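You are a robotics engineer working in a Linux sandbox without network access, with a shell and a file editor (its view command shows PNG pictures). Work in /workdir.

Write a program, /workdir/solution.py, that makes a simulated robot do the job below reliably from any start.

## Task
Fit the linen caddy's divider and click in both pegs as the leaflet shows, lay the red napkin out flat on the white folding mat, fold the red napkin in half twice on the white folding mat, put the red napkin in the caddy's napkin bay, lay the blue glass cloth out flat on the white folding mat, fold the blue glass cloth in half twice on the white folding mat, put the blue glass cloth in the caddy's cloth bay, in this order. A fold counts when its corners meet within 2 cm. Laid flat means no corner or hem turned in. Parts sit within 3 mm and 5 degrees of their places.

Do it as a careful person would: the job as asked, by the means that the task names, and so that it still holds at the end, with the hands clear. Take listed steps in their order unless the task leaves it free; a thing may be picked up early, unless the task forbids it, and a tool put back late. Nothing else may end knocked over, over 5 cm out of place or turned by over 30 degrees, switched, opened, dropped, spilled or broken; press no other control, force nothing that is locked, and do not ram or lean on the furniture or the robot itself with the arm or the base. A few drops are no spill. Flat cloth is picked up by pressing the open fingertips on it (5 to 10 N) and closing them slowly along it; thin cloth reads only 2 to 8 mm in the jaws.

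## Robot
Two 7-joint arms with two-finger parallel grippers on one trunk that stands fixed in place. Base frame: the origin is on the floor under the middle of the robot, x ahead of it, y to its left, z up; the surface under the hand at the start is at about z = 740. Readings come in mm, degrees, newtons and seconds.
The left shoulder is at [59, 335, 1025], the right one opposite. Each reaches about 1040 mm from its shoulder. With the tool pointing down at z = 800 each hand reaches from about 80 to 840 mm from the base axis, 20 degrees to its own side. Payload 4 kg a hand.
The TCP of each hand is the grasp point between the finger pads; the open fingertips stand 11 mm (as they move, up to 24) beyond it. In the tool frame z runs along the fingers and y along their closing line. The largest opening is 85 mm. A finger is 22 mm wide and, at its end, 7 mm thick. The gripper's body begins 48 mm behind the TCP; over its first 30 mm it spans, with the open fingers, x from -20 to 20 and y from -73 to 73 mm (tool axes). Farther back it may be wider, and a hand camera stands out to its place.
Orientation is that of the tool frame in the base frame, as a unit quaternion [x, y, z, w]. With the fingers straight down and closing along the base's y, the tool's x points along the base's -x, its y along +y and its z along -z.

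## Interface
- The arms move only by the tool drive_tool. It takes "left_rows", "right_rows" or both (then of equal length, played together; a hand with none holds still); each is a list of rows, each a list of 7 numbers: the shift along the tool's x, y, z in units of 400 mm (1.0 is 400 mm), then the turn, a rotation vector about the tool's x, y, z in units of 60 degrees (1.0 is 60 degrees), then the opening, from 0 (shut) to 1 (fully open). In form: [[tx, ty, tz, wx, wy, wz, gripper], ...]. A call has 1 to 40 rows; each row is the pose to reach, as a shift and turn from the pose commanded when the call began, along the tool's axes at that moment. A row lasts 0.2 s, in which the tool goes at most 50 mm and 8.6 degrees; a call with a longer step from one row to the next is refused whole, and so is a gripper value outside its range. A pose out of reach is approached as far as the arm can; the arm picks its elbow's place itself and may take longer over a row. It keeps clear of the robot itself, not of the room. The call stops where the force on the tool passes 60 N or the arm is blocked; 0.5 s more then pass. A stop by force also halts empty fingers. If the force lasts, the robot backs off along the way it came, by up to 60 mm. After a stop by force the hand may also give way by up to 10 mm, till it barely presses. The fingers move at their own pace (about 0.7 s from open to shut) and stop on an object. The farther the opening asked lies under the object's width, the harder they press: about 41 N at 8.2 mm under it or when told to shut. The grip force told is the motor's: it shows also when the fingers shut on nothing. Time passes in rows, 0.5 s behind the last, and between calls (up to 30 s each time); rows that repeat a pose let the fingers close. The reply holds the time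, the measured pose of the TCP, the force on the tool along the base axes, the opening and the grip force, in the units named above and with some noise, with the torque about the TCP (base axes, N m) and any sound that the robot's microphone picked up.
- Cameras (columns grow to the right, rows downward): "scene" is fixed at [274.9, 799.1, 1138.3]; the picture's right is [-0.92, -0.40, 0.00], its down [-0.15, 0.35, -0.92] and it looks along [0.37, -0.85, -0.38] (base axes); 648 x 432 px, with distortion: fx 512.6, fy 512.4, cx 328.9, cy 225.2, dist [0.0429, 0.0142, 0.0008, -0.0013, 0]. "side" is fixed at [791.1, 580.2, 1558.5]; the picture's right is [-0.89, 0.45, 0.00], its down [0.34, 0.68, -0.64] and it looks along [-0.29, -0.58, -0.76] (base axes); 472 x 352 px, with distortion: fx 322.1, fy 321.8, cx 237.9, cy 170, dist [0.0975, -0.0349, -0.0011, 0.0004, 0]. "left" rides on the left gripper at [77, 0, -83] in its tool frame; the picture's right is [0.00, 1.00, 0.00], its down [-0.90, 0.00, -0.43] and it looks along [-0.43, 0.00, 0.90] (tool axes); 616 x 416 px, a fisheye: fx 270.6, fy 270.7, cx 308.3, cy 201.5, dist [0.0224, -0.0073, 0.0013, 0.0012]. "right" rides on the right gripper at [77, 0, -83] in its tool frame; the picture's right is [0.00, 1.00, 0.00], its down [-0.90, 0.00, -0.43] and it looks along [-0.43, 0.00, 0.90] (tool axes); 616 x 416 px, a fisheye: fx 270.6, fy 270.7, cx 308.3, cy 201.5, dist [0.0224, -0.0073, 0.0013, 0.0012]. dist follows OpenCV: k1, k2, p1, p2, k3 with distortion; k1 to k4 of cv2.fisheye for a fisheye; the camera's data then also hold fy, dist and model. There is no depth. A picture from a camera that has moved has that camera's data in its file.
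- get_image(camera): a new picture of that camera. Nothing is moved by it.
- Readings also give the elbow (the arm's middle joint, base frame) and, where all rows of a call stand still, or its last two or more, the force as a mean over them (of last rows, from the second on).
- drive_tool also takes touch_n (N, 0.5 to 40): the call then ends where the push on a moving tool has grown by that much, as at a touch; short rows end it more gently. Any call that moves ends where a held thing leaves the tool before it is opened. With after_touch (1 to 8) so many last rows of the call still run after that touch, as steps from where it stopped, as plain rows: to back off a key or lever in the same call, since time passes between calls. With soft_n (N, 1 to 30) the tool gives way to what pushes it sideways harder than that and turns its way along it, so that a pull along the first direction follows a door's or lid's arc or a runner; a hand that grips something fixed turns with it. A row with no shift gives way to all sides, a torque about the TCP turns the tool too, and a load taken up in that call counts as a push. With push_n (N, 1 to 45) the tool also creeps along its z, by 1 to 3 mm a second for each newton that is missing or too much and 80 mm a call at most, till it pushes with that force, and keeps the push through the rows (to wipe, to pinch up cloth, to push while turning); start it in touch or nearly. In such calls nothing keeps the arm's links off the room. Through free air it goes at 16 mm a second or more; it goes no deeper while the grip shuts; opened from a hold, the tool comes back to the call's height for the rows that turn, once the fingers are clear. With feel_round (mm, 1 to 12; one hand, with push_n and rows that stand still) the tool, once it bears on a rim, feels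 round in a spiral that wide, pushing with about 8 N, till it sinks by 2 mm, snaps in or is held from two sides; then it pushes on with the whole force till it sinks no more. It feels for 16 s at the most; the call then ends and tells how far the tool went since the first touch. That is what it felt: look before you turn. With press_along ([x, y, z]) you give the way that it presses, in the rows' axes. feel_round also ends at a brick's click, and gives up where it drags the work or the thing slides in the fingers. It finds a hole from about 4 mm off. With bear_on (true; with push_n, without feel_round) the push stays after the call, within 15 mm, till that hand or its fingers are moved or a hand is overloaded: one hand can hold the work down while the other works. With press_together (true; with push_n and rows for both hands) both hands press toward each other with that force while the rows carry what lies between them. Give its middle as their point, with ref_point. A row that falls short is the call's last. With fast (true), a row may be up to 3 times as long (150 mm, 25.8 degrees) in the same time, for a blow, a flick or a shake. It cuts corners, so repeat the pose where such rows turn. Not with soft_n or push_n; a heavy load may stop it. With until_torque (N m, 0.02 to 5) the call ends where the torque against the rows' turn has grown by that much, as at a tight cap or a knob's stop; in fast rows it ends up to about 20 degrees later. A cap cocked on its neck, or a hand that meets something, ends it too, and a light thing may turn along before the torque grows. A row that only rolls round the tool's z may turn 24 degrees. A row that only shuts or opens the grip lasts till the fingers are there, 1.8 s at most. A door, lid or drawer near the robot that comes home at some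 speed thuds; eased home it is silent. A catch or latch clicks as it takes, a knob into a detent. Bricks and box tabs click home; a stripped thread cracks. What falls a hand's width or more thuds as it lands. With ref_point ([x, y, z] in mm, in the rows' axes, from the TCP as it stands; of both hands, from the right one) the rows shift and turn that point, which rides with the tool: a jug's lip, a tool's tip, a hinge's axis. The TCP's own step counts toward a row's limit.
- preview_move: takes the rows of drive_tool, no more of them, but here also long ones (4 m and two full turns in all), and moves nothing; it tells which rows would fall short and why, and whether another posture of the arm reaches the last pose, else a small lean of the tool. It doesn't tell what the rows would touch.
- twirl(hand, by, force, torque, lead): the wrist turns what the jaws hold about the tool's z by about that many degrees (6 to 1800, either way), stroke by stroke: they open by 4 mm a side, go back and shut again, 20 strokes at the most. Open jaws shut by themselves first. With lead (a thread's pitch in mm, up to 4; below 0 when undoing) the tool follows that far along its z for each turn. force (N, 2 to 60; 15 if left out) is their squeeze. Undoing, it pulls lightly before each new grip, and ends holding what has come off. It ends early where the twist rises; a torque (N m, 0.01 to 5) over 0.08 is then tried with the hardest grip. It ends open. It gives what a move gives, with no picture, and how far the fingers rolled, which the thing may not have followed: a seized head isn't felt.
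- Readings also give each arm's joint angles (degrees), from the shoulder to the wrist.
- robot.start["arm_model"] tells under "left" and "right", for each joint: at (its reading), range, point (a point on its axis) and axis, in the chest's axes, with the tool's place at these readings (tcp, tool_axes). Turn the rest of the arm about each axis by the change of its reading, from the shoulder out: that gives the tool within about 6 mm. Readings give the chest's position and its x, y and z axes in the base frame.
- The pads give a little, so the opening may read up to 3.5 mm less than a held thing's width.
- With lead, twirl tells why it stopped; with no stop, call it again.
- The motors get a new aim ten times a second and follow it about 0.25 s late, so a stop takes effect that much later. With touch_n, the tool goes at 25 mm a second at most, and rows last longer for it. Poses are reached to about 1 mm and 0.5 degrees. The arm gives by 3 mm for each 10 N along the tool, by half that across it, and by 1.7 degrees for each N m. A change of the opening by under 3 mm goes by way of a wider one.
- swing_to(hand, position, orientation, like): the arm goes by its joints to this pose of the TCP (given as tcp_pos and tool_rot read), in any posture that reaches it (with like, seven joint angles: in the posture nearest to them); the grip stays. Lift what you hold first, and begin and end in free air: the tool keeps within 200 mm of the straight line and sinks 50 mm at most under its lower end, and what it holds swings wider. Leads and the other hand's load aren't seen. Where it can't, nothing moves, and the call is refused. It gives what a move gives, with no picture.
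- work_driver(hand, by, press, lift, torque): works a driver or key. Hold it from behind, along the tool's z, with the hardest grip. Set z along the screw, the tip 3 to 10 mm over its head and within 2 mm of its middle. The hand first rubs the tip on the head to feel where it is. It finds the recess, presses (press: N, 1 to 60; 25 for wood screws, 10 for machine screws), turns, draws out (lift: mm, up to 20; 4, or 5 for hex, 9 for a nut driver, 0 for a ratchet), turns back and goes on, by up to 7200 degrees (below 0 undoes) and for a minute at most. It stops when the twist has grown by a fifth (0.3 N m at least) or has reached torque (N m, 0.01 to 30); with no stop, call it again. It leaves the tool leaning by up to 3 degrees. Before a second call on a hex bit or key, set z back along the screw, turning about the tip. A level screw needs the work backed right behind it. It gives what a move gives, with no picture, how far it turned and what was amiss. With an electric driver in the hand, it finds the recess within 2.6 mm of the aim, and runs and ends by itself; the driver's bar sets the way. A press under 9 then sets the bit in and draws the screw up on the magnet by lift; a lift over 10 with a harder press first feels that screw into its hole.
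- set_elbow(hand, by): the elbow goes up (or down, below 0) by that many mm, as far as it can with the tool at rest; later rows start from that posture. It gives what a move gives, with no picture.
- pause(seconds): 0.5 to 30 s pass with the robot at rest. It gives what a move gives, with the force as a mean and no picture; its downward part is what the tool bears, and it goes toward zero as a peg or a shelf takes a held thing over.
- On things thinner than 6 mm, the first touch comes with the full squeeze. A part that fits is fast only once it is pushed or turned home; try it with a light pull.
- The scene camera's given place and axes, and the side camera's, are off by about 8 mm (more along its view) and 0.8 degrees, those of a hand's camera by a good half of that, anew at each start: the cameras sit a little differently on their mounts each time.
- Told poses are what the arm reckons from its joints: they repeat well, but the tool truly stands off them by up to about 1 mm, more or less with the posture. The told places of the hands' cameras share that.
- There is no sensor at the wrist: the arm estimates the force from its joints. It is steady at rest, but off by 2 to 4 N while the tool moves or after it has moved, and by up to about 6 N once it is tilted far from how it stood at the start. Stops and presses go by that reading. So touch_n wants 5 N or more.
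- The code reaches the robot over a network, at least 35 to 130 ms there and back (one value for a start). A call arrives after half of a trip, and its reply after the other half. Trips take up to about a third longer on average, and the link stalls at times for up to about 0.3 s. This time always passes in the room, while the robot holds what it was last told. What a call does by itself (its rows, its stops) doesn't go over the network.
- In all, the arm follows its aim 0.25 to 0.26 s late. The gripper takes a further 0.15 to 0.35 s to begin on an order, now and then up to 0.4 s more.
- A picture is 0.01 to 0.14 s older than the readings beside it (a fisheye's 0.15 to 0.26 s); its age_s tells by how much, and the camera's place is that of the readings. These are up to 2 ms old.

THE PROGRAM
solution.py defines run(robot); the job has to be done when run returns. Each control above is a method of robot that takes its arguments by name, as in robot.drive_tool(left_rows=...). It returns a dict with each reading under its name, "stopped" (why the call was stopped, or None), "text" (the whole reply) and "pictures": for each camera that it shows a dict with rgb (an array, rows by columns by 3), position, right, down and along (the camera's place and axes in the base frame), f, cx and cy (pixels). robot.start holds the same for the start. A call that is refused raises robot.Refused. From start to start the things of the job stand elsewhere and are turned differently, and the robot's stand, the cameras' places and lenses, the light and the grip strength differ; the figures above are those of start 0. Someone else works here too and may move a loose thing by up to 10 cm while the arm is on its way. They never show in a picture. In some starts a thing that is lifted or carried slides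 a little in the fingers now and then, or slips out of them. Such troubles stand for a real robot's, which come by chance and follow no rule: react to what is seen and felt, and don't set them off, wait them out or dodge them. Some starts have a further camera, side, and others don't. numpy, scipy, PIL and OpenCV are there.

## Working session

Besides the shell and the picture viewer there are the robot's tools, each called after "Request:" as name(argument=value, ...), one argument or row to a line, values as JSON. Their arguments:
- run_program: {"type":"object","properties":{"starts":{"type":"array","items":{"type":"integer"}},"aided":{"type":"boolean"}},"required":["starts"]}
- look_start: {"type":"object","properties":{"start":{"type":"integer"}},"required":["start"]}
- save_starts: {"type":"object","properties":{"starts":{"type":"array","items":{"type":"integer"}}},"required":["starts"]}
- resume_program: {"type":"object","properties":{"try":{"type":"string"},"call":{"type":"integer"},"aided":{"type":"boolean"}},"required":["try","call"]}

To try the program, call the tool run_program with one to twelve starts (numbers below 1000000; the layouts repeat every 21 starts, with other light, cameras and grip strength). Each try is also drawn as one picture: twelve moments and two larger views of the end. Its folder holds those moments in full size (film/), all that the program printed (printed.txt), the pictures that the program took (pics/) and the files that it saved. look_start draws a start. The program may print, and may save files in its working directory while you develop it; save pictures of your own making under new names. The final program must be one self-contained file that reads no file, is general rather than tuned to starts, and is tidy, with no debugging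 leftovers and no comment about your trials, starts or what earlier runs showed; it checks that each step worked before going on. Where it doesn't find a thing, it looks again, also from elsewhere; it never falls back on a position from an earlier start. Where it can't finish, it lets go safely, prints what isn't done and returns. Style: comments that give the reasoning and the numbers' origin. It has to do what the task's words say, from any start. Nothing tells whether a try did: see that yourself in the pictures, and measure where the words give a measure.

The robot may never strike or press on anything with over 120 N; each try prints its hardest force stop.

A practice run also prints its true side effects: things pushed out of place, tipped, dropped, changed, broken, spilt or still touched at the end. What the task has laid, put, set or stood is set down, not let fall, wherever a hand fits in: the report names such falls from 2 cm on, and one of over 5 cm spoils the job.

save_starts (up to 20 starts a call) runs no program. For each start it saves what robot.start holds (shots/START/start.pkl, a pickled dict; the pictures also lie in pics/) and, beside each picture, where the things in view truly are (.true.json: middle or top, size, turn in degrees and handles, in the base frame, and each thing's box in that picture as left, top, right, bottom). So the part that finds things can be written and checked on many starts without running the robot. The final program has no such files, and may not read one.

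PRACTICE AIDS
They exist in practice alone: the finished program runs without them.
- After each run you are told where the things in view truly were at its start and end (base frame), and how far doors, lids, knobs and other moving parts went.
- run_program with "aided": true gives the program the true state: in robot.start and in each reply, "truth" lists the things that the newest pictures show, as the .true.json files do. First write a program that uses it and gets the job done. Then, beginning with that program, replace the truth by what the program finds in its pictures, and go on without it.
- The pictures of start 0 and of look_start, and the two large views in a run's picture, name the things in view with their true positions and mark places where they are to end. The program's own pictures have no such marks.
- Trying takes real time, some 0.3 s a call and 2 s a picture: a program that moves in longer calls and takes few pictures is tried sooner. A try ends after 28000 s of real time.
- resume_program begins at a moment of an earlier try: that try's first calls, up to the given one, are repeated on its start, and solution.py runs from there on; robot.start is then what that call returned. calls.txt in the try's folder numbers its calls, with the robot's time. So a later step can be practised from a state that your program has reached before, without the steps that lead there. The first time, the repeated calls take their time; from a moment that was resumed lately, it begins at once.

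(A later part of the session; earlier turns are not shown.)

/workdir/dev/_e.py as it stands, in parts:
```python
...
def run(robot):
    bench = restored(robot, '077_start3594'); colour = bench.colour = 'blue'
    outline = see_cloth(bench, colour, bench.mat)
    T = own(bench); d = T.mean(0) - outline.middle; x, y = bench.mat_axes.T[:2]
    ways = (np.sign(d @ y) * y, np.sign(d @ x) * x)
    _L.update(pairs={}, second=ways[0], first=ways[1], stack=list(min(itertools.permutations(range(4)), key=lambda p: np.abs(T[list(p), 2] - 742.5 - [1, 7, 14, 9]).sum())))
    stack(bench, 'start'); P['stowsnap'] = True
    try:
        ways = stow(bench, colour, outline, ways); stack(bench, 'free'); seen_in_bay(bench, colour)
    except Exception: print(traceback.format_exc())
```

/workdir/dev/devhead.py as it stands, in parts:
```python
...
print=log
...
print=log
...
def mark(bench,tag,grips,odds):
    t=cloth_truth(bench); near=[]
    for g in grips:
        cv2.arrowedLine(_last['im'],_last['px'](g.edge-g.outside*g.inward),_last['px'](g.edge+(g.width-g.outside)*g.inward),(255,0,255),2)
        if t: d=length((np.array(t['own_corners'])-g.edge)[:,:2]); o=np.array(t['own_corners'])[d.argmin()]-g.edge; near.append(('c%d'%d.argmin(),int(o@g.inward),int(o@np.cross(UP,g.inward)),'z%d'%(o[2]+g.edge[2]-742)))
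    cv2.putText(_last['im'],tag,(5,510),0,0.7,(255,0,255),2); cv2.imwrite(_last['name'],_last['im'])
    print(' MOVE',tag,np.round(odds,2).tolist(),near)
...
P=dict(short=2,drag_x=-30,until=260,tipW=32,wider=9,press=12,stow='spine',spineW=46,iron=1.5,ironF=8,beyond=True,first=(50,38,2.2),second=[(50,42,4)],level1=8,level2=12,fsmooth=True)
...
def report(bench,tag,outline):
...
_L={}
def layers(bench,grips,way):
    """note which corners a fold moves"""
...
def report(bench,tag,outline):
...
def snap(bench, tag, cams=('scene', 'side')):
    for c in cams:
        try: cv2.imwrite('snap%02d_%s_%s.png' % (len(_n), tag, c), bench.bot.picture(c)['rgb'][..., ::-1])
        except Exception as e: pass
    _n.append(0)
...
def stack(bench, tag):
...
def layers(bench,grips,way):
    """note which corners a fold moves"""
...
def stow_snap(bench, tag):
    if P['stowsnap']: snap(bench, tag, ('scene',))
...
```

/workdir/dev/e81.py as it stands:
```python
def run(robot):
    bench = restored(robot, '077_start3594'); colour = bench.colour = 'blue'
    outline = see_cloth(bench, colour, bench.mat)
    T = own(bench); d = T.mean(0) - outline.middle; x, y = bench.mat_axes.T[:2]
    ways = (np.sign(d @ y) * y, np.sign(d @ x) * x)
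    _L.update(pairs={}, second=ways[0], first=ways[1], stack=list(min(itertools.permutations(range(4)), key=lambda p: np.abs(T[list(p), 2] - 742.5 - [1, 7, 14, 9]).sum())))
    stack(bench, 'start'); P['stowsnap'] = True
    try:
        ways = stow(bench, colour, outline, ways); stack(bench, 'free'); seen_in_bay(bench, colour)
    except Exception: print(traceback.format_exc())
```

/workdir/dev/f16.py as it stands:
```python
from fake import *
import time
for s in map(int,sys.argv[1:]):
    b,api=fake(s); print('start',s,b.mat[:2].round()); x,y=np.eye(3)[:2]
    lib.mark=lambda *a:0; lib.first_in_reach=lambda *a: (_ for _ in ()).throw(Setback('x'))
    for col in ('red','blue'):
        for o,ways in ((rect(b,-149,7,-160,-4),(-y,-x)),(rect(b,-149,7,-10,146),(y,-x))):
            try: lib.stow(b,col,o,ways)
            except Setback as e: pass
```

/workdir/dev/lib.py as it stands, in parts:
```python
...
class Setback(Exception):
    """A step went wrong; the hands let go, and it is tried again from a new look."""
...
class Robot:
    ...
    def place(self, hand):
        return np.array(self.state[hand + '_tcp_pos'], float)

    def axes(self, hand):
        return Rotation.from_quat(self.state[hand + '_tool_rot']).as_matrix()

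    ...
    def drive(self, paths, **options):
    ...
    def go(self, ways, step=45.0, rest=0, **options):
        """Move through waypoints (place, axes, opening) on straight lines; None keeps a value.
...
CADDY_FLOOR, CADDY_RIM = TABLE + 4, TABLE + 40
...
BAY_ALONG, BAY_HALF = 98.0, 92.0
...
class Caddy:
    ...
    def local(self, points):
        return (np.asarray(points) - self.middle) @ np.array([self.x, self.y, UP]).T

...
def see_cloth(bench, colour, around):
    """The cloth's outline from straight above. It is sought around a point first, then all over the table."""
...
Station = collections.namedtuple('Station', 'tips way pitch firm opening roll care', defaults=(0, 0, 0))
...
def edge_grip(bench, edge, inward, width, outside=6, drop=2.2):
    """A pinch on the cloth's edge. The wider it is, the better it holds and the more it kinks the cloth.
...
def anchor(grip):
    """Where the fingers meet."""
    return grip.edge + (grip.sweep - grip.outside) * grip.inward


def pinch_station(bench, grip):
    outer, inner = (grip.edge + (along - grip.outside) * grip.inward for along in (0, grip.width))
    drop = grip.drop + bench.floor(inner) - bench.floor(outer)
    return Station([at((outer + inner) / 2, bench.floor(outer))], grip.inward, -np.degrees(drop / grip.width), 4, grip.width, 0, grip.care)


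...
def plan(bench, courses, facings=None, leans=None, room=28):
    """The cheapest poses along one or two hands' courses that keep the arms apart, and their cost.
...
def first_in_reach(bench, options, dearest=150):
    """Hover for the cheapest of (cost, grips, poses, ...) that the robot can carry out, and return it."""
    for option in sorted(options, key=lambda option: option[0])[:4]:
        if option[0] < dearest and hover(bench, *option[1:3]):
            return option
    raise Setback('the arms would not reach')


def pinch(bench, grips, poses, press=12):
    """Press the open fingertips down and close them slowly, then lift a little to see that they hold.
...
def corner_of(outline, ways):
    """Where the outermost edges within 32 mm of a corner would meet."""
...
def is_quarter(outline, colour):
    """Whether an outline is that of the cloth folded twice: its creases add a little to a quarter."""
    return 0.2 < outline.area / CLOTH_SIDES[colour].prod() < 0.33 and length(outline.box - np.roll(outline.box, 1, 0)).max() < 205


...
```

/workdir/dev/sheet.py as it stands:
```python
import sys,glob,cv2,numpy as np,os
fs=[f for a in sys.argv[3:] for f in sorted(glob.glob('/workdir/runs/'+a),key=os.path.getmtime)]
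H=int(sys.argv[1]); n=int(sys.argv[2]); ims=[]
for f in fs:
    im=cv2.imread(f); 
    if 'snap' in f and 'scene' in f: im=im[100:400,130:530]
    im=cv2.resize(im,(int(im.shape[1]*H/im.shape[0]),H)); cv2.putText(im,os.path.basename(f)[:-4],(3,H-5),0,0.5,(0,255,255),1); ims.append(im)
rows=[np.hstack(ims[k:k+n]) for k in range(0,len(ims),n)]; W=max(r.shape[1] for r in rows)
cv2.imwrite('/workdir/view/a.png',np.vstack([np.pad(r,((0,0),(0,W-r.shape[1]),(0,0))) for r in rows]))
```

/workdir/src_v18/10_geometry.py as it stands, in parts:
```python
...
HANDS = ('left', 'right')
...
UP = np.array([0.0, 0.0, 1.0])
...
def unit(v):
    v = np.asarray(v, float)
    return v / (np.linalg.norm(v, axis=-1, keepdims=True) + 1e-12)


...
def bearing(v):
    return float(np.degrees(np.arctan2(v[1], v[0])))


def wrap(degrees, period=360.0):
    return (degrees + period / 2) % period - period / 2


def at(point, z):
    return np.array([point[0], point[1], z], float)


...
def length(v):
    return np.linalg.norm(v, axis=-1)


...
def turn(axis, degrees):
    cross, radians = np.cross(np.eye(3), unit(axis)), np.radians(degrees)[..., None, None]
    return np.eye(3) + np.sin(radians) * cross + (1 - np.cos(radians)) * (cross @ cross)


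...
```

View /workdir/view/a.png

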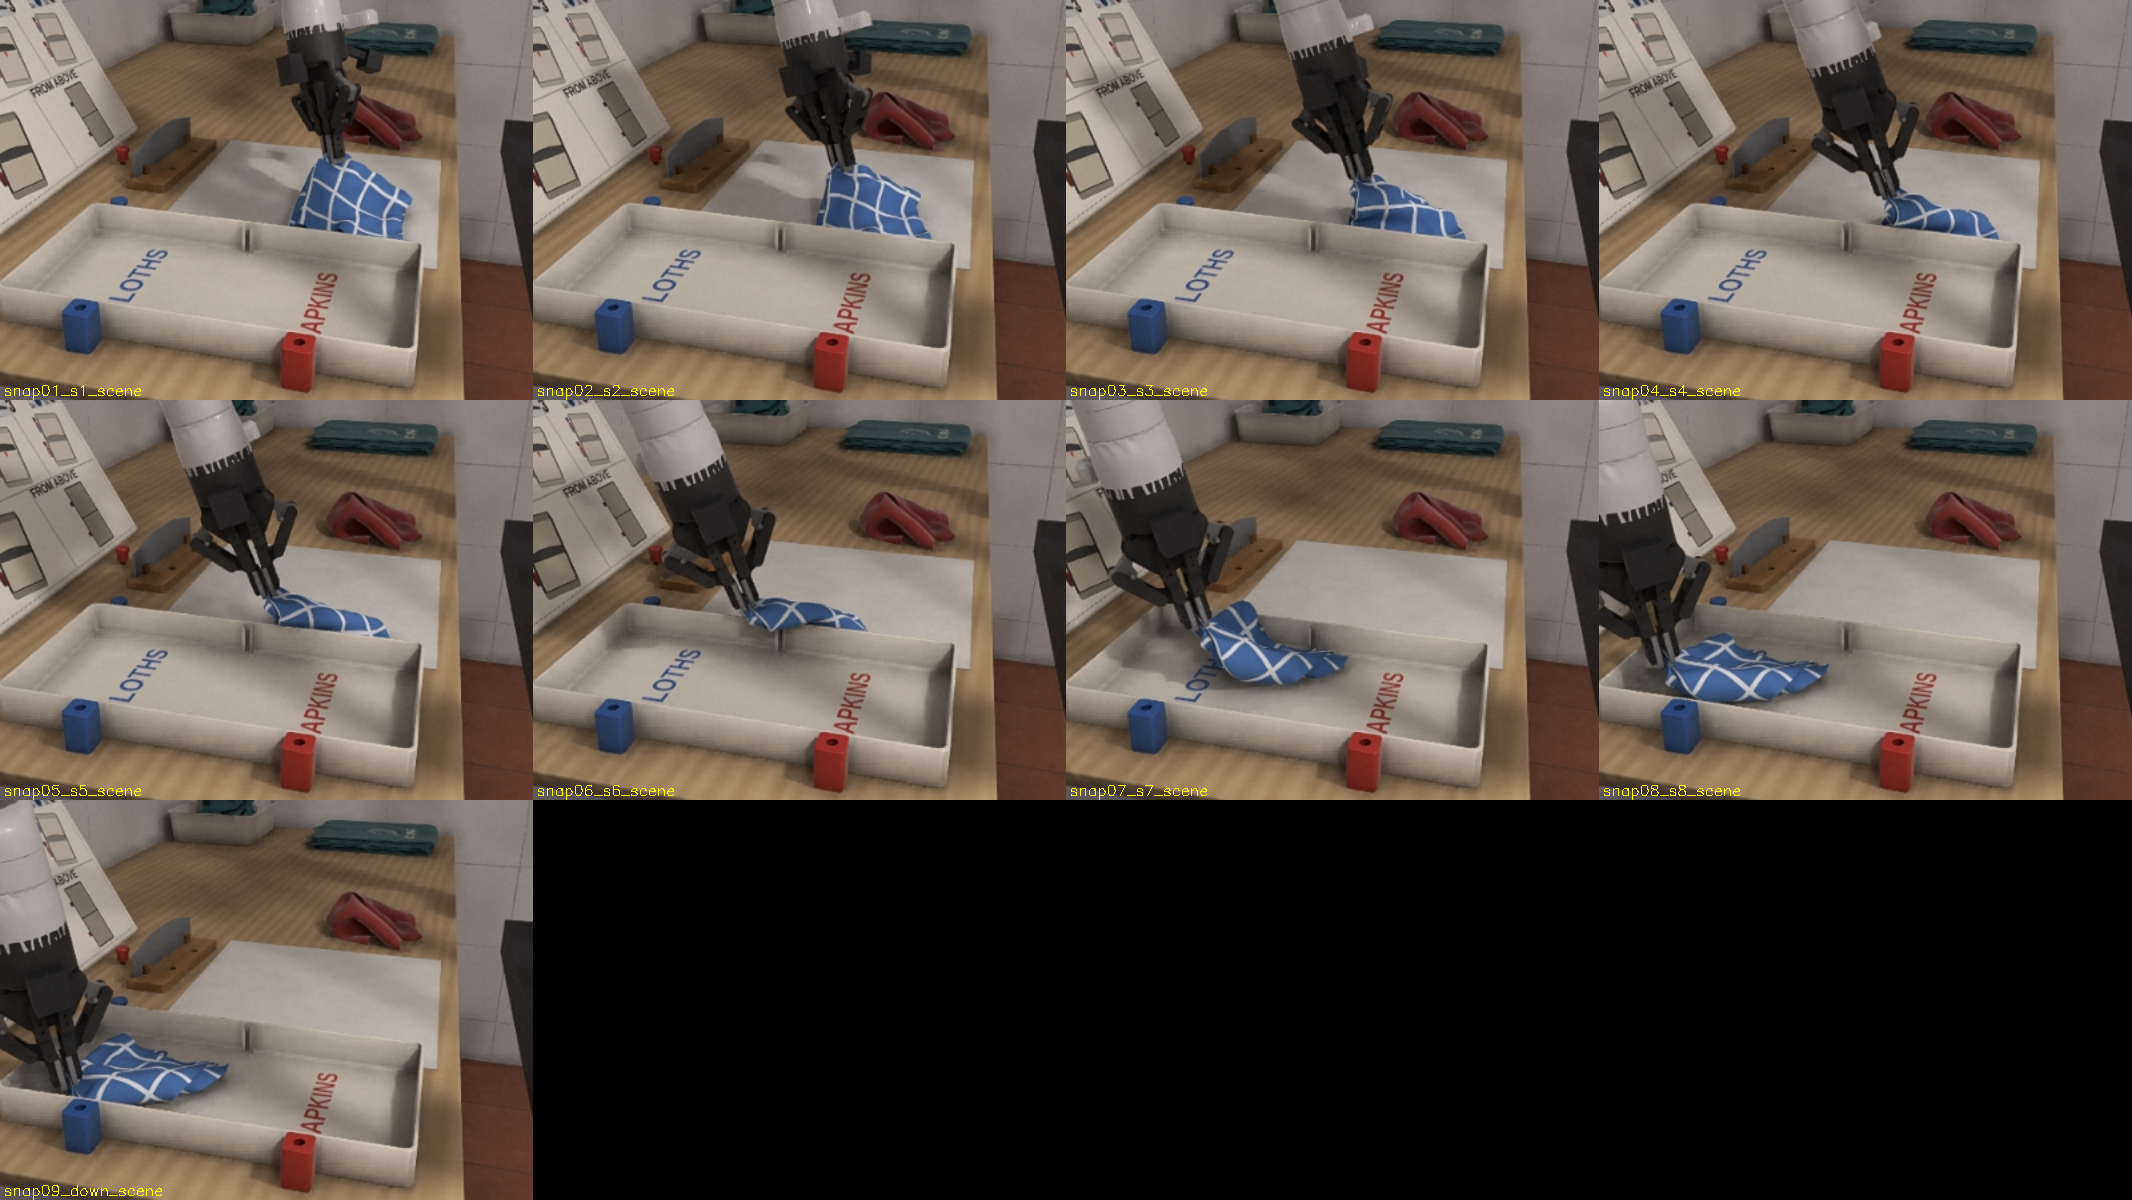

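View /workdir/runs/081_start3594/look03.jpg

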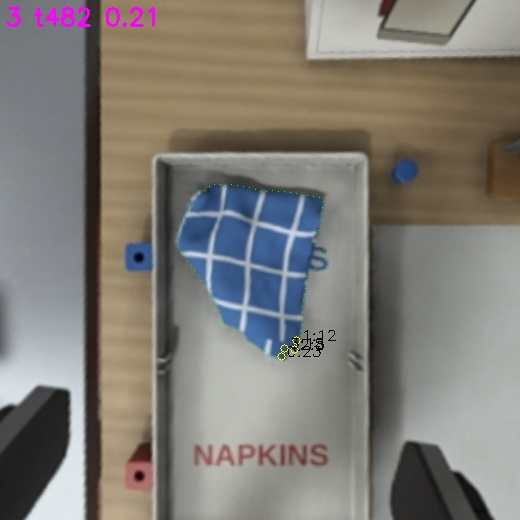

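```bash
cd /workdir; cp src/88_stow.py dev/stow_lowcorner.py; cat dev/stow_crease2.py; grep -h "STOWED t" runs/080*/log.txt runs/077*/log.txt | grep -v CHECK | sed 's/SPREAD.*top/top/'; grep -h "fold options" runs/080*/log.txt runs/077*/log.txt | awk '{print $NF}' | tr '\n' ' '; grep -h "   ways" runs/080*/log.txt | tr '\n' ' ' | tr -s ' '
```

```text
# ---------------------------------------------------------------- into the bay

HEM = 21.0  # so much of a pinched crease stands upright in the jaws


def crease_grip(bench, outline, ways):
    """A wide pinch on the last crease, which holds all four layers."""
    ends = [corner_of(outline, (-ways[0], sign * ways[1])) for sign in (1, -1)]
    along = unit(ends[1] - ends[0])
    point, inward = P['mid'] * ends[0] + (1 - P['mid']) * ends[1], np.cross(UP, along) * np.sign(np.cross(UP, along) @ ways[0])
    offsets = outline.rim - point
    # The outer finger has to clear whatever sticks out most across its width.
    near = (np.abs(offsets @ along) < 12) & (length(offsets) < 40)
    return edge_grip(bench, point + min(offsets[near] @ inward, default=0) * inward, inward, *P['stowgrip'])._replace(care=0.05)


def stowing_course(bench, colour, grip, hang, aside):
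    """Lift the folded cloth by its last crease, and draw it over the bay's near wall so that it trails flat.

    `hang` is its length below the fingertips."""
    caddy, start = bench.caddy, at(anchor(grip), MAT_TOP)
    # Stations are told along the pinch's inward way, which points back from the way that the cloth goes.
    swing, bay = wrap(bearing(-caddy.y) - bearing(grip.inward)), caddy.bay(colour) + aside * caddy.x
    above = bay - 150 * caddy.y + (hang + 30) * UP
    lifted = start + 45 * grip.inward + (hang + 30) * UP
    course = [pinch_station(bench, grip), Station([start + 12 * grip.inward + 70 * UP], grip.inward, -20, 0.29)]
    course += [Station([lifted + share * (above - lifted)], turn(UP, share * swing) @ grip.inward, -15, 0.29) for share in (0, 0.33, 0.67, 1)]
    # The crease stands 21 mm tall in the jaws, and it should fall 20 mm short of the far wall.
    end = BAY_HALF - 20 - HEM - 3
    return course + [Station([bay + along * caddy.y + rise * UP], -caddy.y, -pitch, 0.6, opening)
                     for along, rise, pitch, opening in ((-110, hang + 8, 15, 0), (-40, hang - 15, 15, 0), (10, 65, 15, 0), (end, 35, 8, 0), (end, 13, 8, 16))]


def stow(bench, colour, outline, ways):
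    """Put the folded cloth in its bay. Returns the ways of its open corner there."""
    bot, caddy = bench.bot, bench.caddy
    grip, depth = crease_grip(bench, outline, ways), np.ptp(outline.rim @ ways[0])
    side = caddy.x * np.sign(np.cross(ways[0], ways[1])[2])
    aside = (grip.edge - outline.middle) @ ways[1] * (side @ caddy.x)
    options = []
    for hand in HANDS:
        cost, poses = plan(bench, {hand: stowing_course(bench, colour, grip, depth - 20, aside)})
        options.append((cost, {hand: grip}, poses))
    print('  stow options', [round(o[0]) for o in options], 'aside %.0f' % aside)  #DEV
    _, grips, poses = first_in_reach(bench, options)
    mark(bench, 'stow', [grip], [grip.sweep])  #DEV
    hand, = grips
    pinch(bench, grips, poses, 8)
    bot.go({hand: poses[hand][1:6]}, step=28, rest=4)
    stack(bench, 'hanging')  #DEV
    bot.go({hand: poses[hand][6:]}, step=20, rest=2)
    stack(bench, 'down')  #DEV
    bot.drive({hand: [(bot.place(hand) - back * bot.axes(hand)[:, 2], bot.axes(hand), 16) for back in (0, 0.3, 0, 0.3, 4, 12, 24, 40, 70)]})
    return -caddy.y, side


def seen_in_bay(bench, colour):
    """The outline of the folded cloth in its bay. Its raised edges seem to lie up to 15 mm farther out than they do."""
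    caddy = bench.caddy
    outline = see_cloth(bench, colour, caddy.bay(colour))
    report(bench, 'STOWED', outline)  #DEV
    if np.abs(caddy.local(outline.rim) - caddy.local(caddy.bay(colour)))[:, :2].max() > BAY_HALF + 15:
        raise Setback('it has not come down inside its bay')
    if not is_quarter(outline, colour):
        raise Setback('it has come unfolded')
    return outline


def settle(bench, colour, ways):
    """Hanging from one pinch shifts the upper half on the lower one, so it is drawn back over it in the bay."""
    outline = seen_in_bay(bench, colour)
    askew = (bearing(outline.box[1] - outline.box[0]) - bearing(ways[0]) + 45) % 90 - 45
    ways = tuple(turn(UP, askew) @ way for way in ways)
    _L['second'], _L['first'] = ways; stack(bench, 'IN BAY askew %.0f' % askew)  #DEV
    try:
        if not draw_out(bench, colour, corner_of(outline, ways), ways, np.array([True, True]), unsure=True):
            raise Setback('it has come unfolded')
    except Unreached:
        print('  settle unreached')  #DEV
        return
    seen_in_bay(bench, colour)
STOWED t=411 sides [158, 154, 156, 138] top 31 in bay [-106.  -74.] [49. 90.]
STOWED t=438 sides [169, 178, 165, 168] top 55 in bay [-88. -99.] [83. 74.]
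STOWED t=492 sides [144, 153, 156, 157] top 39 in bay [-85. -71.] [99. 95.]
STOWED t=520 sides [138, 154, 158, 156] top 37 in bay [-84. -70.] [103.  95.]
STOWED t=430 sides [146, 159, 146, 146] top 42 in bay [-75. -69.] [85. 91.]
STOWED t=461 sides [148, 165, 147, 135] top 42 in bay [-81. -70.] [81. 85.]
STOWED t=602 sides [155, 140, 147, 131] top 31 in bay [-77. -98.] [89. 65.]
STOWED t=632 sides [169, 153, 143, 135] top 33 in bay [-85. -94.] [88. 65.]
STOWED t=526 sides [165, 152, 145, 128] top 35 in bay [-95. -87.] [55. 82.]
STOWED t=554 sides [156, 156, 155, 131] top 23 in bay [-95. -93.] [63. 79.]
STOWED t=462 sides [203, 153, 146, 158] top 39 in bay [-99. -95.] [97. 68.]
STOWED t=489 sides [198, 144, 156, 157] top 36 in bay [-98. -95.] [98. 69.]
STOWED t=468 sides [158, 130, 159, 148] top 34 in bay [-112.  -99.] [49. 85.]
STOWED t=538 sides [138, 155, 147, 142] top 43 in bay [-88. -71.] [69. 85.]
STOWED t=573 sides [151, 169, 215, 148] top 69 in bay [-95. -67.] [112.  95.]
STOWED t=556 sides [105, 154, 167, 159] top 50 in bay [-70. -78.] [89. 93.]
STOWED t=587 sides [153, 156, 185, 142] top 43 in bay [-68. -79.] [95. 81.]
STOWED t=523 sides [159, 189, 175, 117] top 38 in bay [-84. -82.] [86. 87.]
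STOWED t=538 sides [119, 160, 182, 174] top 38 in bay [-83. -83.] [85. 86.]
STOWED t=553 sides [145, 179, 116, 149] top 32 in bay [-88. -74.] [88. 87.]
STOWED t=578 sides [158, 185, 130, 147] top 27 in bay [-90. -67.] [89. 95.]
STOWED t=490 sides [153, 159, 158, 143] top 32 in bay [-70. -82.] [95. 86.]
STOWED t=517 sides [152, 150, 165, 143] top 34 in bay [-69. -75.] [95. 90.]
STOWED t=531 sides [146, 161, 143, 139] top 29 in bay [-78. -66.] [81. 94.]
STOWED t=550 sides [147, 160, 147, 140] top 29 in bay [-78. -66.] [80. 94.]
STOWED t=528 sides [129, 162, 142, 157] top 49 in bay [-77. -66.] [85. 94.]
STOWED t=548 sides [165, 162, 146, 170] top 51 in bay [-76. -66.] [86. 94.]
-180 -90 180 90 -180 -90 180 90 180 -90 0 -90 -90 180 -90 180 -90 180 90 180 90 0 90 180 90 90 -180 90 180 90 0 90 -180 -90 180 -90 180 -180 -90 -180 -90  ways -180 -90 48.0 ways -180 -90 56.0 ways 180 -90 69.0 ways 0 -90 25.0 ways 180 -90 83.0 ways 180 90 73.0 ways -180 -90 29.0 ways -180 -90 14.0 ways 180 -90 232.0 ways 180 90 83.0 ways 0 -90 56.0 ways 180 -90 257.0 ways 180 90 94.0 ways 180 -90 21.0 ways 180 -90 21.0 ways -180 -90 94.0 ways -180 90 90.0 ways 0 -90 59.0 ways 0 -90 76.0 ways 0 90 150.0 ways 0 -90 83.0 ways 0 90 157.0 ways 180 -90 70.0 ways 180 90 73.0 ways 0 -90 31.0 ways 180 -90 64.0 ways 180 -90 42.0 ways 180 -90 60.0 ways 180 -90 112.0 ways 180 90 63.0 ways 180 -90 112.0 ways 180 90 63.0 ways 180 -90 97.0 ways 180 90 92.0 ways 0 -90 124.0 ways 0 90 80.0 ways 180 -90 140.0 ways 180 90 102.0 ways -180 -90 42.0 ways 0 -90 355.0 ways 0 90 155.0 ways 0 -90 180.0 ways 0 90 153.0 
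```

```bash
cd /workdir; cat > src/88_stow.py <<'EOF'


# ---------------------------------------------------------------- into the bay

def crease_grip(bench, outline, ways):
    """A wide pinch on the last crease, which holds all four layers. Wider, it would draw them apart."""
    ends = [corner_of(outline, (-ways[0], sign * ways[1])) for sign in (1, -1)]
    point, inward = np.mean(ends, 0), np.cross(UP, unit(ends[1] - ends[0]))
    inward, offsets = inward * np.sign(inward @ ways[0]), outline.rim - point
    # The outer finger has to clear whatever sticks out most across its width.
    near = (length(np.cross(offsets, inward)) < 12) & (length(offsets) < 40)
    return edge_grip(bench, point + min(offsets[near] @ inward, default=0) * inward, inward, *P['stowgrip'])._replace(care=0.05)


def stowing_course(bench, bay, grip, middle):
    """Draw the folded cloth by its last crease over the mat, then square over the rim and into the bay.

    It stays low and trails, since a hanging cloth opens like a book. `middle` is where its middle lies."""
    ahead, start = bench.caddy.y, at(anchor(grip), CADDY_FLOOR)
    bay = bay + (grip.edge - middle) @ np.cross(UP, grip.inward) * np.cross(ahead, UP)
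    # Dragged sideways, the cloth turns about a point 85 mm behind the fingers. It does so 160 mm before the wall,
    # which its corners then clear.
    pivot = bay - (BAY_HALF + 160) * ahead
    back = unit(start + 100 * grip.inward - pivot)
    veer, swing = wrap(bearing(back) - bearing(grip.inward)), wrap(bearing(-ahead) - bearing(back))
    # Stations are told along the pinch's inward way, which points back from the way that the cloth goes.
    course = [pinch_station(bench, grip), Station([start + 10 * grip.inward + 55 * UP], grip.inward, -20, 0.29),
              Station([(start + pivot - 85 * back) / 2 + 55 * UP], turn(UP, 0.8 * veer) @ grip.inward, -20, 0.29)]
    course += [Station([pivot - 85 * each + 55 * UP], each, -20, 0.29) for each in turn(UP, np.linspace(0, swing, 5)) @ back]
    # The crease's drooping ends pass over the rim. It stands 21 mm tall in the jaws, and falls 25 mm short of the far wall.
    end = BAY_HALF - 46
    return course + [Station([bay + along * ahead + rise * UP], -ahead, -pitch, 0.6, opening) for along, rise, pitch, opening in (
        (-135, P['over'], 20, 0), (-60, P['over'], 20, 0), (15, 62, 15, 0), (end, 38, 8, 0), (end, 13, 8, 16))]


def stow(bench, colour, outline, ways):
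    """Put the folded cloth in its bay."""
    bot, grip, options = bench.bot, crease_grip(bench, outline, ways), []
    for hand, facing in itertools.product(HANDS, (1, -1)):
        cost, poses = plan(bench, {hand: stowing_course(bench, bench.caddy.bay(colour), grip, outline.middle)}, {hand: (facing,)})
        options.append((cost, {hand: grip}, poses))
    print('  stow options', [round(o[0]) for o in options])  #DEV
    _, grips, poses = first_in_reach(bench, options, 250)
    mark(bench, 'stow', [grip], [grip.sweep])  #DEV
    hand, = grips
    pinch(bench, grips, poses, 8)
    stack(bench, 'gripped')  #DEV
    if P['stowsnap']:  #DEV
        for k in range(1, len(poses[hand]) - 1):  #DEV
            bot.go({hand: poses[hand][k:k + 1]}, step=20, rest=1); stack(bench, 'station%d' % k); snap(bench, 's%d' % k, ('scene',))  #DEV
        poses[hand][1:] = poses[hand][-1:]  #DEV
    bot.go({hand: poses[hand][1:]}, step=20, rest=2)
    swing = turn(UP, bearing(-bench.caddy.y) - bearing(grip.inward)); _L['second'], _L['first'] = (swing @ each for each in ways)  #DEV
    stack(bench, 'down'); stow_snap(bench, 'down')  #DEV
    bot.drive({hand: [(bot.place(hand) - back * bot.axes(hand)[:, 2], bot.axes(hand), 16) for back in (0, 0.3, 0, 0.3, 4, 12, 24, 40, 70)]})


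def seen_in_bay(bench, colour):
    """The outline of the folded cloth in its bay. Its raised edges seem to lie up to 15 mm farther out than they do."""
    caddy = bench.caddy
    outline = see_cloth(bench, colour, caddy.bay(colour))
    report(bench, 'STOWED', outline)  #DEV
    if np.abs(caddy.local(outline.rim) - caddy.local(caddy.bay(colour)))[:, :2].max() > BAY_HALF + 15:
        raise Setback('it has not come down inside its bay')
    if not is_quarter(outline, colour):
        raise Setback('it has come unfolded')
    return outline
EOF
cat >> dev/devhead.py <<'EOF'
P.update(over=80, stowgrip=(46,7,5))
EOF
sed -i "s/ways = stow(bench, colour, outline, ways); stack(bench, 'free'); seen_in_bay(bench, colour)/stow(bench, 'red', outline, ways); stack(bench, 'free'); see_cloth(bench, colour, bench.caddy.bay('red'))/" dev/e81.py
cat dev/setup_part.py dev/e81.py > dev/_e.py; dev/mk.sh dev/_e.py; sed -n '/^def turn/,/^def /p' src/10_geometry.py; cd dev; python3 f16.py 3 5 10 16 1 2>&1 | tr '\n' ' ' | sed 's/stow options//g; s/start/\nstart/g'; cat fake.py | head -40
```

```text
def turn(axis, degrees):
    cross, radians = np.cross(np.eye(3), unit(axis)), np.radians(degrees)[..., None, None]
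    return np.eye(3) + np.sin(radians) * cross + (1 - np.cos(radians)) * (cross @ cross)


def tool(yaw, lean=0.0):

start 3 [448. -35.]    [6, 136, 15, 17]    [5, 43, 86, 17]    [2, 101, 74, 78]    [15, 75, 160, 82] 
start 5 [ 548. -185.]    [1, 100, 1, 21]    [25, 114, 219, 11]    [11, 166, 43, 61]    [49, 173, 269, 64] 
start 10 [598. -85.]    [0, 139, 24, 36]    [19, 77, 136, 35]    [13, 125, 117, 123]    [51, 146, 249, 138] 
start 16 [447.  15.]    [6, 141, 37, 38]    [5, 30, 122, 38]    [2, 91, 107, 109]    [12, 57, 186, 113] 
start 1 [ 398. -135.]    [9, 103, 1, 7]    [8, 63, 187, 8]    [1, 154, 16, 29]    [14, 93, 172, 25] """A kinematic stand-in for the robot: checks that the planning code runs, and the poses' slack."""
import sys,pickle; sys.path.insert(0,'/workdir/dev')
import numpy as np, lib
from lib import *
from truths import truth as true_things
print=lib.print=lib._print
VERB=[True]
class Api:
    Refused=KeyError
    def __init__(s,start):
        s.start=pickle.load(open('/workdir/shots/%d/start.pkl'%start,'rb')); s.st=dict(s.start); s.worst=(1e9,1e9); s.bot=None
    def drive_tool(s,left_rows=None,right_rows=None,**k):
        P={}
        for h,rows in (('left',left_rows),('right',right_rows)):
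            p,R=np.array(s.st[h+'_tcp_pos']),Rotation.from_quat(s.st[h+'_tool_rot']).as_matrix()
            if rows is None: P[h]=[(p,R)]*40; continue
            P[h]=[(p+R@np.array(r[:3])*400,R@Rotation.from_rotvec(np.radians(np.array(r[3:6])*60)).as_matrix()) for r in rows]
            s.st[h+'_tcp_pos']=P[h][-1][0].tolist(); s.st[h+'_tool_rot']=Rotation.from_matrix(P[h][-1][1]).as_quat().tolist(); s.st[h+'_opening']=max(rows[-1][6]*85,2)
        sl=min(s.bot.arm[h].slack(*q) for h in P for q in P[h]); g=min(s.bot.gap(a,b) for a,b in zip(P['left'],P['right']))
        if sl<-10 and VERB[0]:
            import traceback
            h,k=min(((h,k) for h in P for k in range(len(P[h]))),key=lambda a:s.bot.arm[a[0]].slack(*P[a[0]][a[1]]))
            y,l=yaw_and_lean(P[h][k][1]); print('   slack',round(sl),h,k,len(P[h]),P[h][k][0].round(),round(y),l[:2].round(),[f.name+':%d'%f.lineno for f in traceback.extract_stack()[-5:-2]],s.bot.arm[h].posture(*P[h][k]).round())
        s.worst=(min(s.worst[0],sl),min(s.worst[1],g)); s.st['time_s']+=0.5+0.2*len(left_rows or right_rows)
        return dict(s.st,stopped=None)
    def preview_move(s,**k): return dict(text='every row is in reach')
    def pause(s,seconds): return dict(s.st,stopped=None)
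def fake(start):
    api=Api(start); b=Bench(api); api.bot=b.bot; t=true_things(start)
    b.mat=np.array(t['white folding mat']['top']); b.mat_axes=np.eye(3)
    b.caddy=Caddy(b.mat+[-61,399.2,38],b.mat+[139,399.2,38]); h=b.mat+[207,0,0]
    b.holder=[(h-[0,75,0],h+[0,75,0],35,HOLDER_TOP)]; b.colour='red'
    b.bot.raise_elbows=lambda hands:False; b.bot.wound=lambda h:False; home(b); return b,api
def home(b):
    api=b.bot.api
    for h,pose in (('left',b.bot.parked('left')),('right',b.bot.viewing('right',b.mat,330))):
        api.st[h+'_tcp_pos']=pose[0].tolist(); api.st[h+'_tool_rot']=Rotation.from_matrix(pose[1]).as_quat().tolist()
    b.bot.state.update(api.st); api.worst=(1e9,1e9)
def rect(b,x0,x1,y0,y1):
    c=[b.on_mat(*p,744) for p in ((x0,y0),(x1,y0),(x1,y1),(x0,y1))]
```

Request:
resume_program(
  try="077_start3594",
  call=189,
  aided=true,
)

```text
start 3594: the program ran to its end; ended at 534 s after 55 calls; force stops 0; side effects: none; picture: runs/082_start3594/film.png
truly, at the start (base frame, mm): caddy divider middle [685.0, -76.0, 779.0], turned -94.0 degrees; red marker peg middle [747.0, -62.0, 754.0], turned 161.0 degrees; blue marker peg middle [669.0, 115.0, 754.0], turned 66.0 degrees; red napkin middle [398.0, -328.0, 759.0], its own corners [[420.0, -340.0, 741.0], [323.0, -248.0, 741.0], [317.0, -292.0, 741.0], [392.0, -376.0, 741.0]], 25% lying open; white folding mat top [448.0, -35.0, 742.0], turned 90.0 degrees; caddy's napkin bay top [389.0, 253.0, 744.0], turned 90.0 degrees; blue glass cloth middle [541.0, -462.0, 762.0], its own corners [[471.0, -461.0, 743.0], [511.0, -524.0, 741.0], [593.0, -514.0, 741.0], [527.0, -440.0, 741.0]], 23% lying open; caddy's cloth bay top [585.0, 253.0, 744.0], turned 90.0 degrees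; parts holder middle [668.0, -74.0, 754.0], turned -94.0 degrees; linen caddy middle [487.0, 266.0, 760.0], turned 0.0 degrees; leaflet middle [884.0, -2.0, 873.0], turned -89.0 degrees
truly, at the end (base frame, mm): caddy divider middle [685.0, -76.0, 779.0], turned -94.0 degrees; red marker peg middle [747.0, -62.0, 754.0], turned 161.0 degrees; blue marker peg middle [669.0, 115.0, 754.0], turned 66.0 degrees; red napkin middle [398.0, -328.0, 759.0], its own corners [[420.0, -340.0, 741.0], [323.0, -248.0, 741.0], [317.0, -292.0, 741.0], [392.0, -376.0, 741.0]], 25% lying open; white folding mat top [448.0, -35.0, 742.0], turned 90.0 degrees; caddy's napkin bay top [389.0, 253.0, 744.0], turned 90.0 degrees; blue glass cloth middle [391.0, 254.0, 751.0], its own corners [[463.0, 187.0, 762.0], [467.0, 204.0, 753.0], [471.0, 190.0, 745.0], [469.0, 197.0, 752.0]], 25% lying open; caddy's cloth bay top [585.0, 253.0, 744.0], turned 90.0 degrees; linen caddy middle [487.0, 266.0, 760.0], turned 0.0 degrees; descaler carton middle [389.0, 540.0, 749.0], turned -4.0 degrees; test strip case middle [514.0, 545.0, 748.0], turned 5.0 degrees
truly, parts that move: brown mailer right inner wall turns from 90 (shut) to 0 (open) degrees: 0 at the start, 0 to 0 on the way, 0 at the end; brown mailer right wall top turns from 90 (shut) to 0 (open) degrees: 0 at the start, 0 to 0 on the way, 0 at the end; brown mailer right outer wall turns from 90 (shut) to 0 (open) degrees: -0 at the start, -0 to -0 on the way, -0 at the end; brown mailer right back ear turns from 90 (shut) to 0 (open) degrees: 0 at the start, 0 to 0 on the way, 0 at the end; brown mailer right lid wing turns from 90 (shut) to 0 (open) degrees: 0 at the start, 0 to 0 on the way, 0 at the end; brown mailer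 right front ear turns from 90 (shut) to 0 (open) degrees: -0 at the start, -0 to -0 on the way, -0 at the end
```

```bash
cd /workdir; cut -c1-170 runs/082*/log.txt; cp runs/082*/look03.jpg /tmp/l3.jpg; python3 -c "
import cv2,glob; d=glob.glob('runs/082*')[0]; cv2.imwrite(d+'/snap99.png',cv2.imread(sorted(glob.glob(d+'/look*.jpg'))[-1]))"; python3 dev/sheet.py 270 5 '082*/snap*.png'
```

```text
LOOK 1 blue area 0.27 box [159.9 147.7] whole False
  TRUTH  t=439 [[-131, 168, 14], [-139, 154, 9], [-125, 159, 1], [-136, 155, 7]] open 0.27 top 24 d [16, 16, 13, 15, 16, 3]
LOOK 2 blue area 0.26 box [158.5 147. ] whole True
  TRUTH  t=442 [[-131, 168, 14], [-139, 154, 9], [-125, 159, 1], [-136, 155, 7]] open 0.27 top 24 d [16, 16, 13, 15, 16, 3]
   start t442 SPREAD 3d 17 L2-4 [[-4, 11], [9, 6], [-5, 14]] z [1, 7, 14, 9]
  stow options [6, 43, 101, 16]
   q hover {'l': [58, 39, 10, 98, 0, 46, 131], 'r': [0, 20, 36, 103, -18, 52, 24]}
  PREVIEW left hand would fall short: row 9, 10, 11, 12, 13 (row 9: joint 7 at its end (1 is at the shoulder); short by 8.0 mm and 73.0 degrees; another posture of the ar
   q hover {'l': [18, 28, 65, 104, -34, 58, 40], 'r': [47, 38, 14, 102, -25, 47, -17]}
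  PREVIEW right hand would fall short: row 8, 9, 10, 11, 12, 13 (row 8: joint 6, 7 at its end (1 is at the shoulder); short by 4.0 mm and 14.0 degrees; another posture of
   elbow left 60 dt 2.1 [58, 42, 18, 92, -12, 55, -36]
   q hover {'l': [58, 42, 18, 92, -12, 55, -36], 'r': [0, 20, 36, 103, -18, 52, 23]}
 MOVE stow [46] [('c2', 149, 60, 'z1')]
  pinched [('l', 'W46', 'lean-3', 3.3)]  l:c2[-57, -104, -31]
   gripped t486 SPREAD 3d 19 L2-4 [[-3, 10], [9, 5], [-7, 14]] z [1, 8, 14, 9]
   station1 t488 SPREAD 3d 21 L2-4 [[-6, 10], [7, 5], [-10, 15]] z [1, 8, 15, 9]
   station2 t489 SPREAD 3d 23 L2-4 [[-9, 9], [4, 5], [-16, 13]] z [1, 8, 16, 9]
   station3 t490 SPREAD 3d 23 L2-4 [[-9, 9], [3, 5], [-17, 13]] z [1, 8, 16, 9]
   station4 t493 SPREAD 3d 23 L2-4 [[-12, 1], [1, 3], [-20, -1]] z [1, 10, 18, 13]
   station5 t495 SPREAD 3d 23 L2-4 [[-6, -7], [8, -1], [-10, -13]] z [15, 25, 35, 31]
   station6 t497 SPREAD 3d 24 L2-4 [[1, -4], [10, 14], [2, -6]] z [24, 34, 41, 41]
   station7 t499 SPREAD 3d 30 L2-4 [[-7, 0], [-4, 20], [-1, 0]] z [30, 39, 52, 44]
   station8 t500 SPREAD 3d 28 L2-4 [[-2, -1], [-2, 9], [4, 2]] z [11, 17, 37, 24]
   station9 t502 SPREAD 3d 22 L2-4 [[3, 1], [-13, 8], [8, 3]] z [1, 9, 13, 14]
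   station10 t503 SPREAD 3d 20 L2-4 [[7, 2], [-3, 8], [14, 4]] z [3, 10, 20, 11]
   station11 t505 SPREAD 3d 20 L2-4 [[7, 2], [-3, 8], [14, 4]] z [3, 10, 20, 11]
   down t506 SPREAD 3d 20 L2-4 [[-7, -2], [3, -8], [-14, -4]] z [3, 10, 20, 11]
   free t509 SPREAD 3d 20 L2-4 [[-7, -2], [3, -8], [-14, -4]] z [3, 10, 20, 11]
SHORT [('left hand out of reach, approached as far as the arm can', 'row 16 (row 16: joint 6, 7 at its end (1 is at the shoulder); short by 8.0 mm and 4.0 degrees)')] {'l
   elbow left 154 dt 0.9 [41, 51, 111, 101, -50, 118, -175]
SHORT [('left hand out of reach, approached as far as the arm can', 'row 1 (row 1: joint 6, 7 at its end (1 is at the shoulder); short by 13.0 mm and 5.0 degrees)')] {'l'
travel: a pose is out of reach
LOOK 3 blue area 0.26 box [142.1 164.2] whole True
  TRUTH  t=534 [[14, 222, 20], [18, 239, 11], [22, 225, 3], [20, 232, 10]] open 0.25 top 33 d [19, 16, 10, 15, 19, 7]
```

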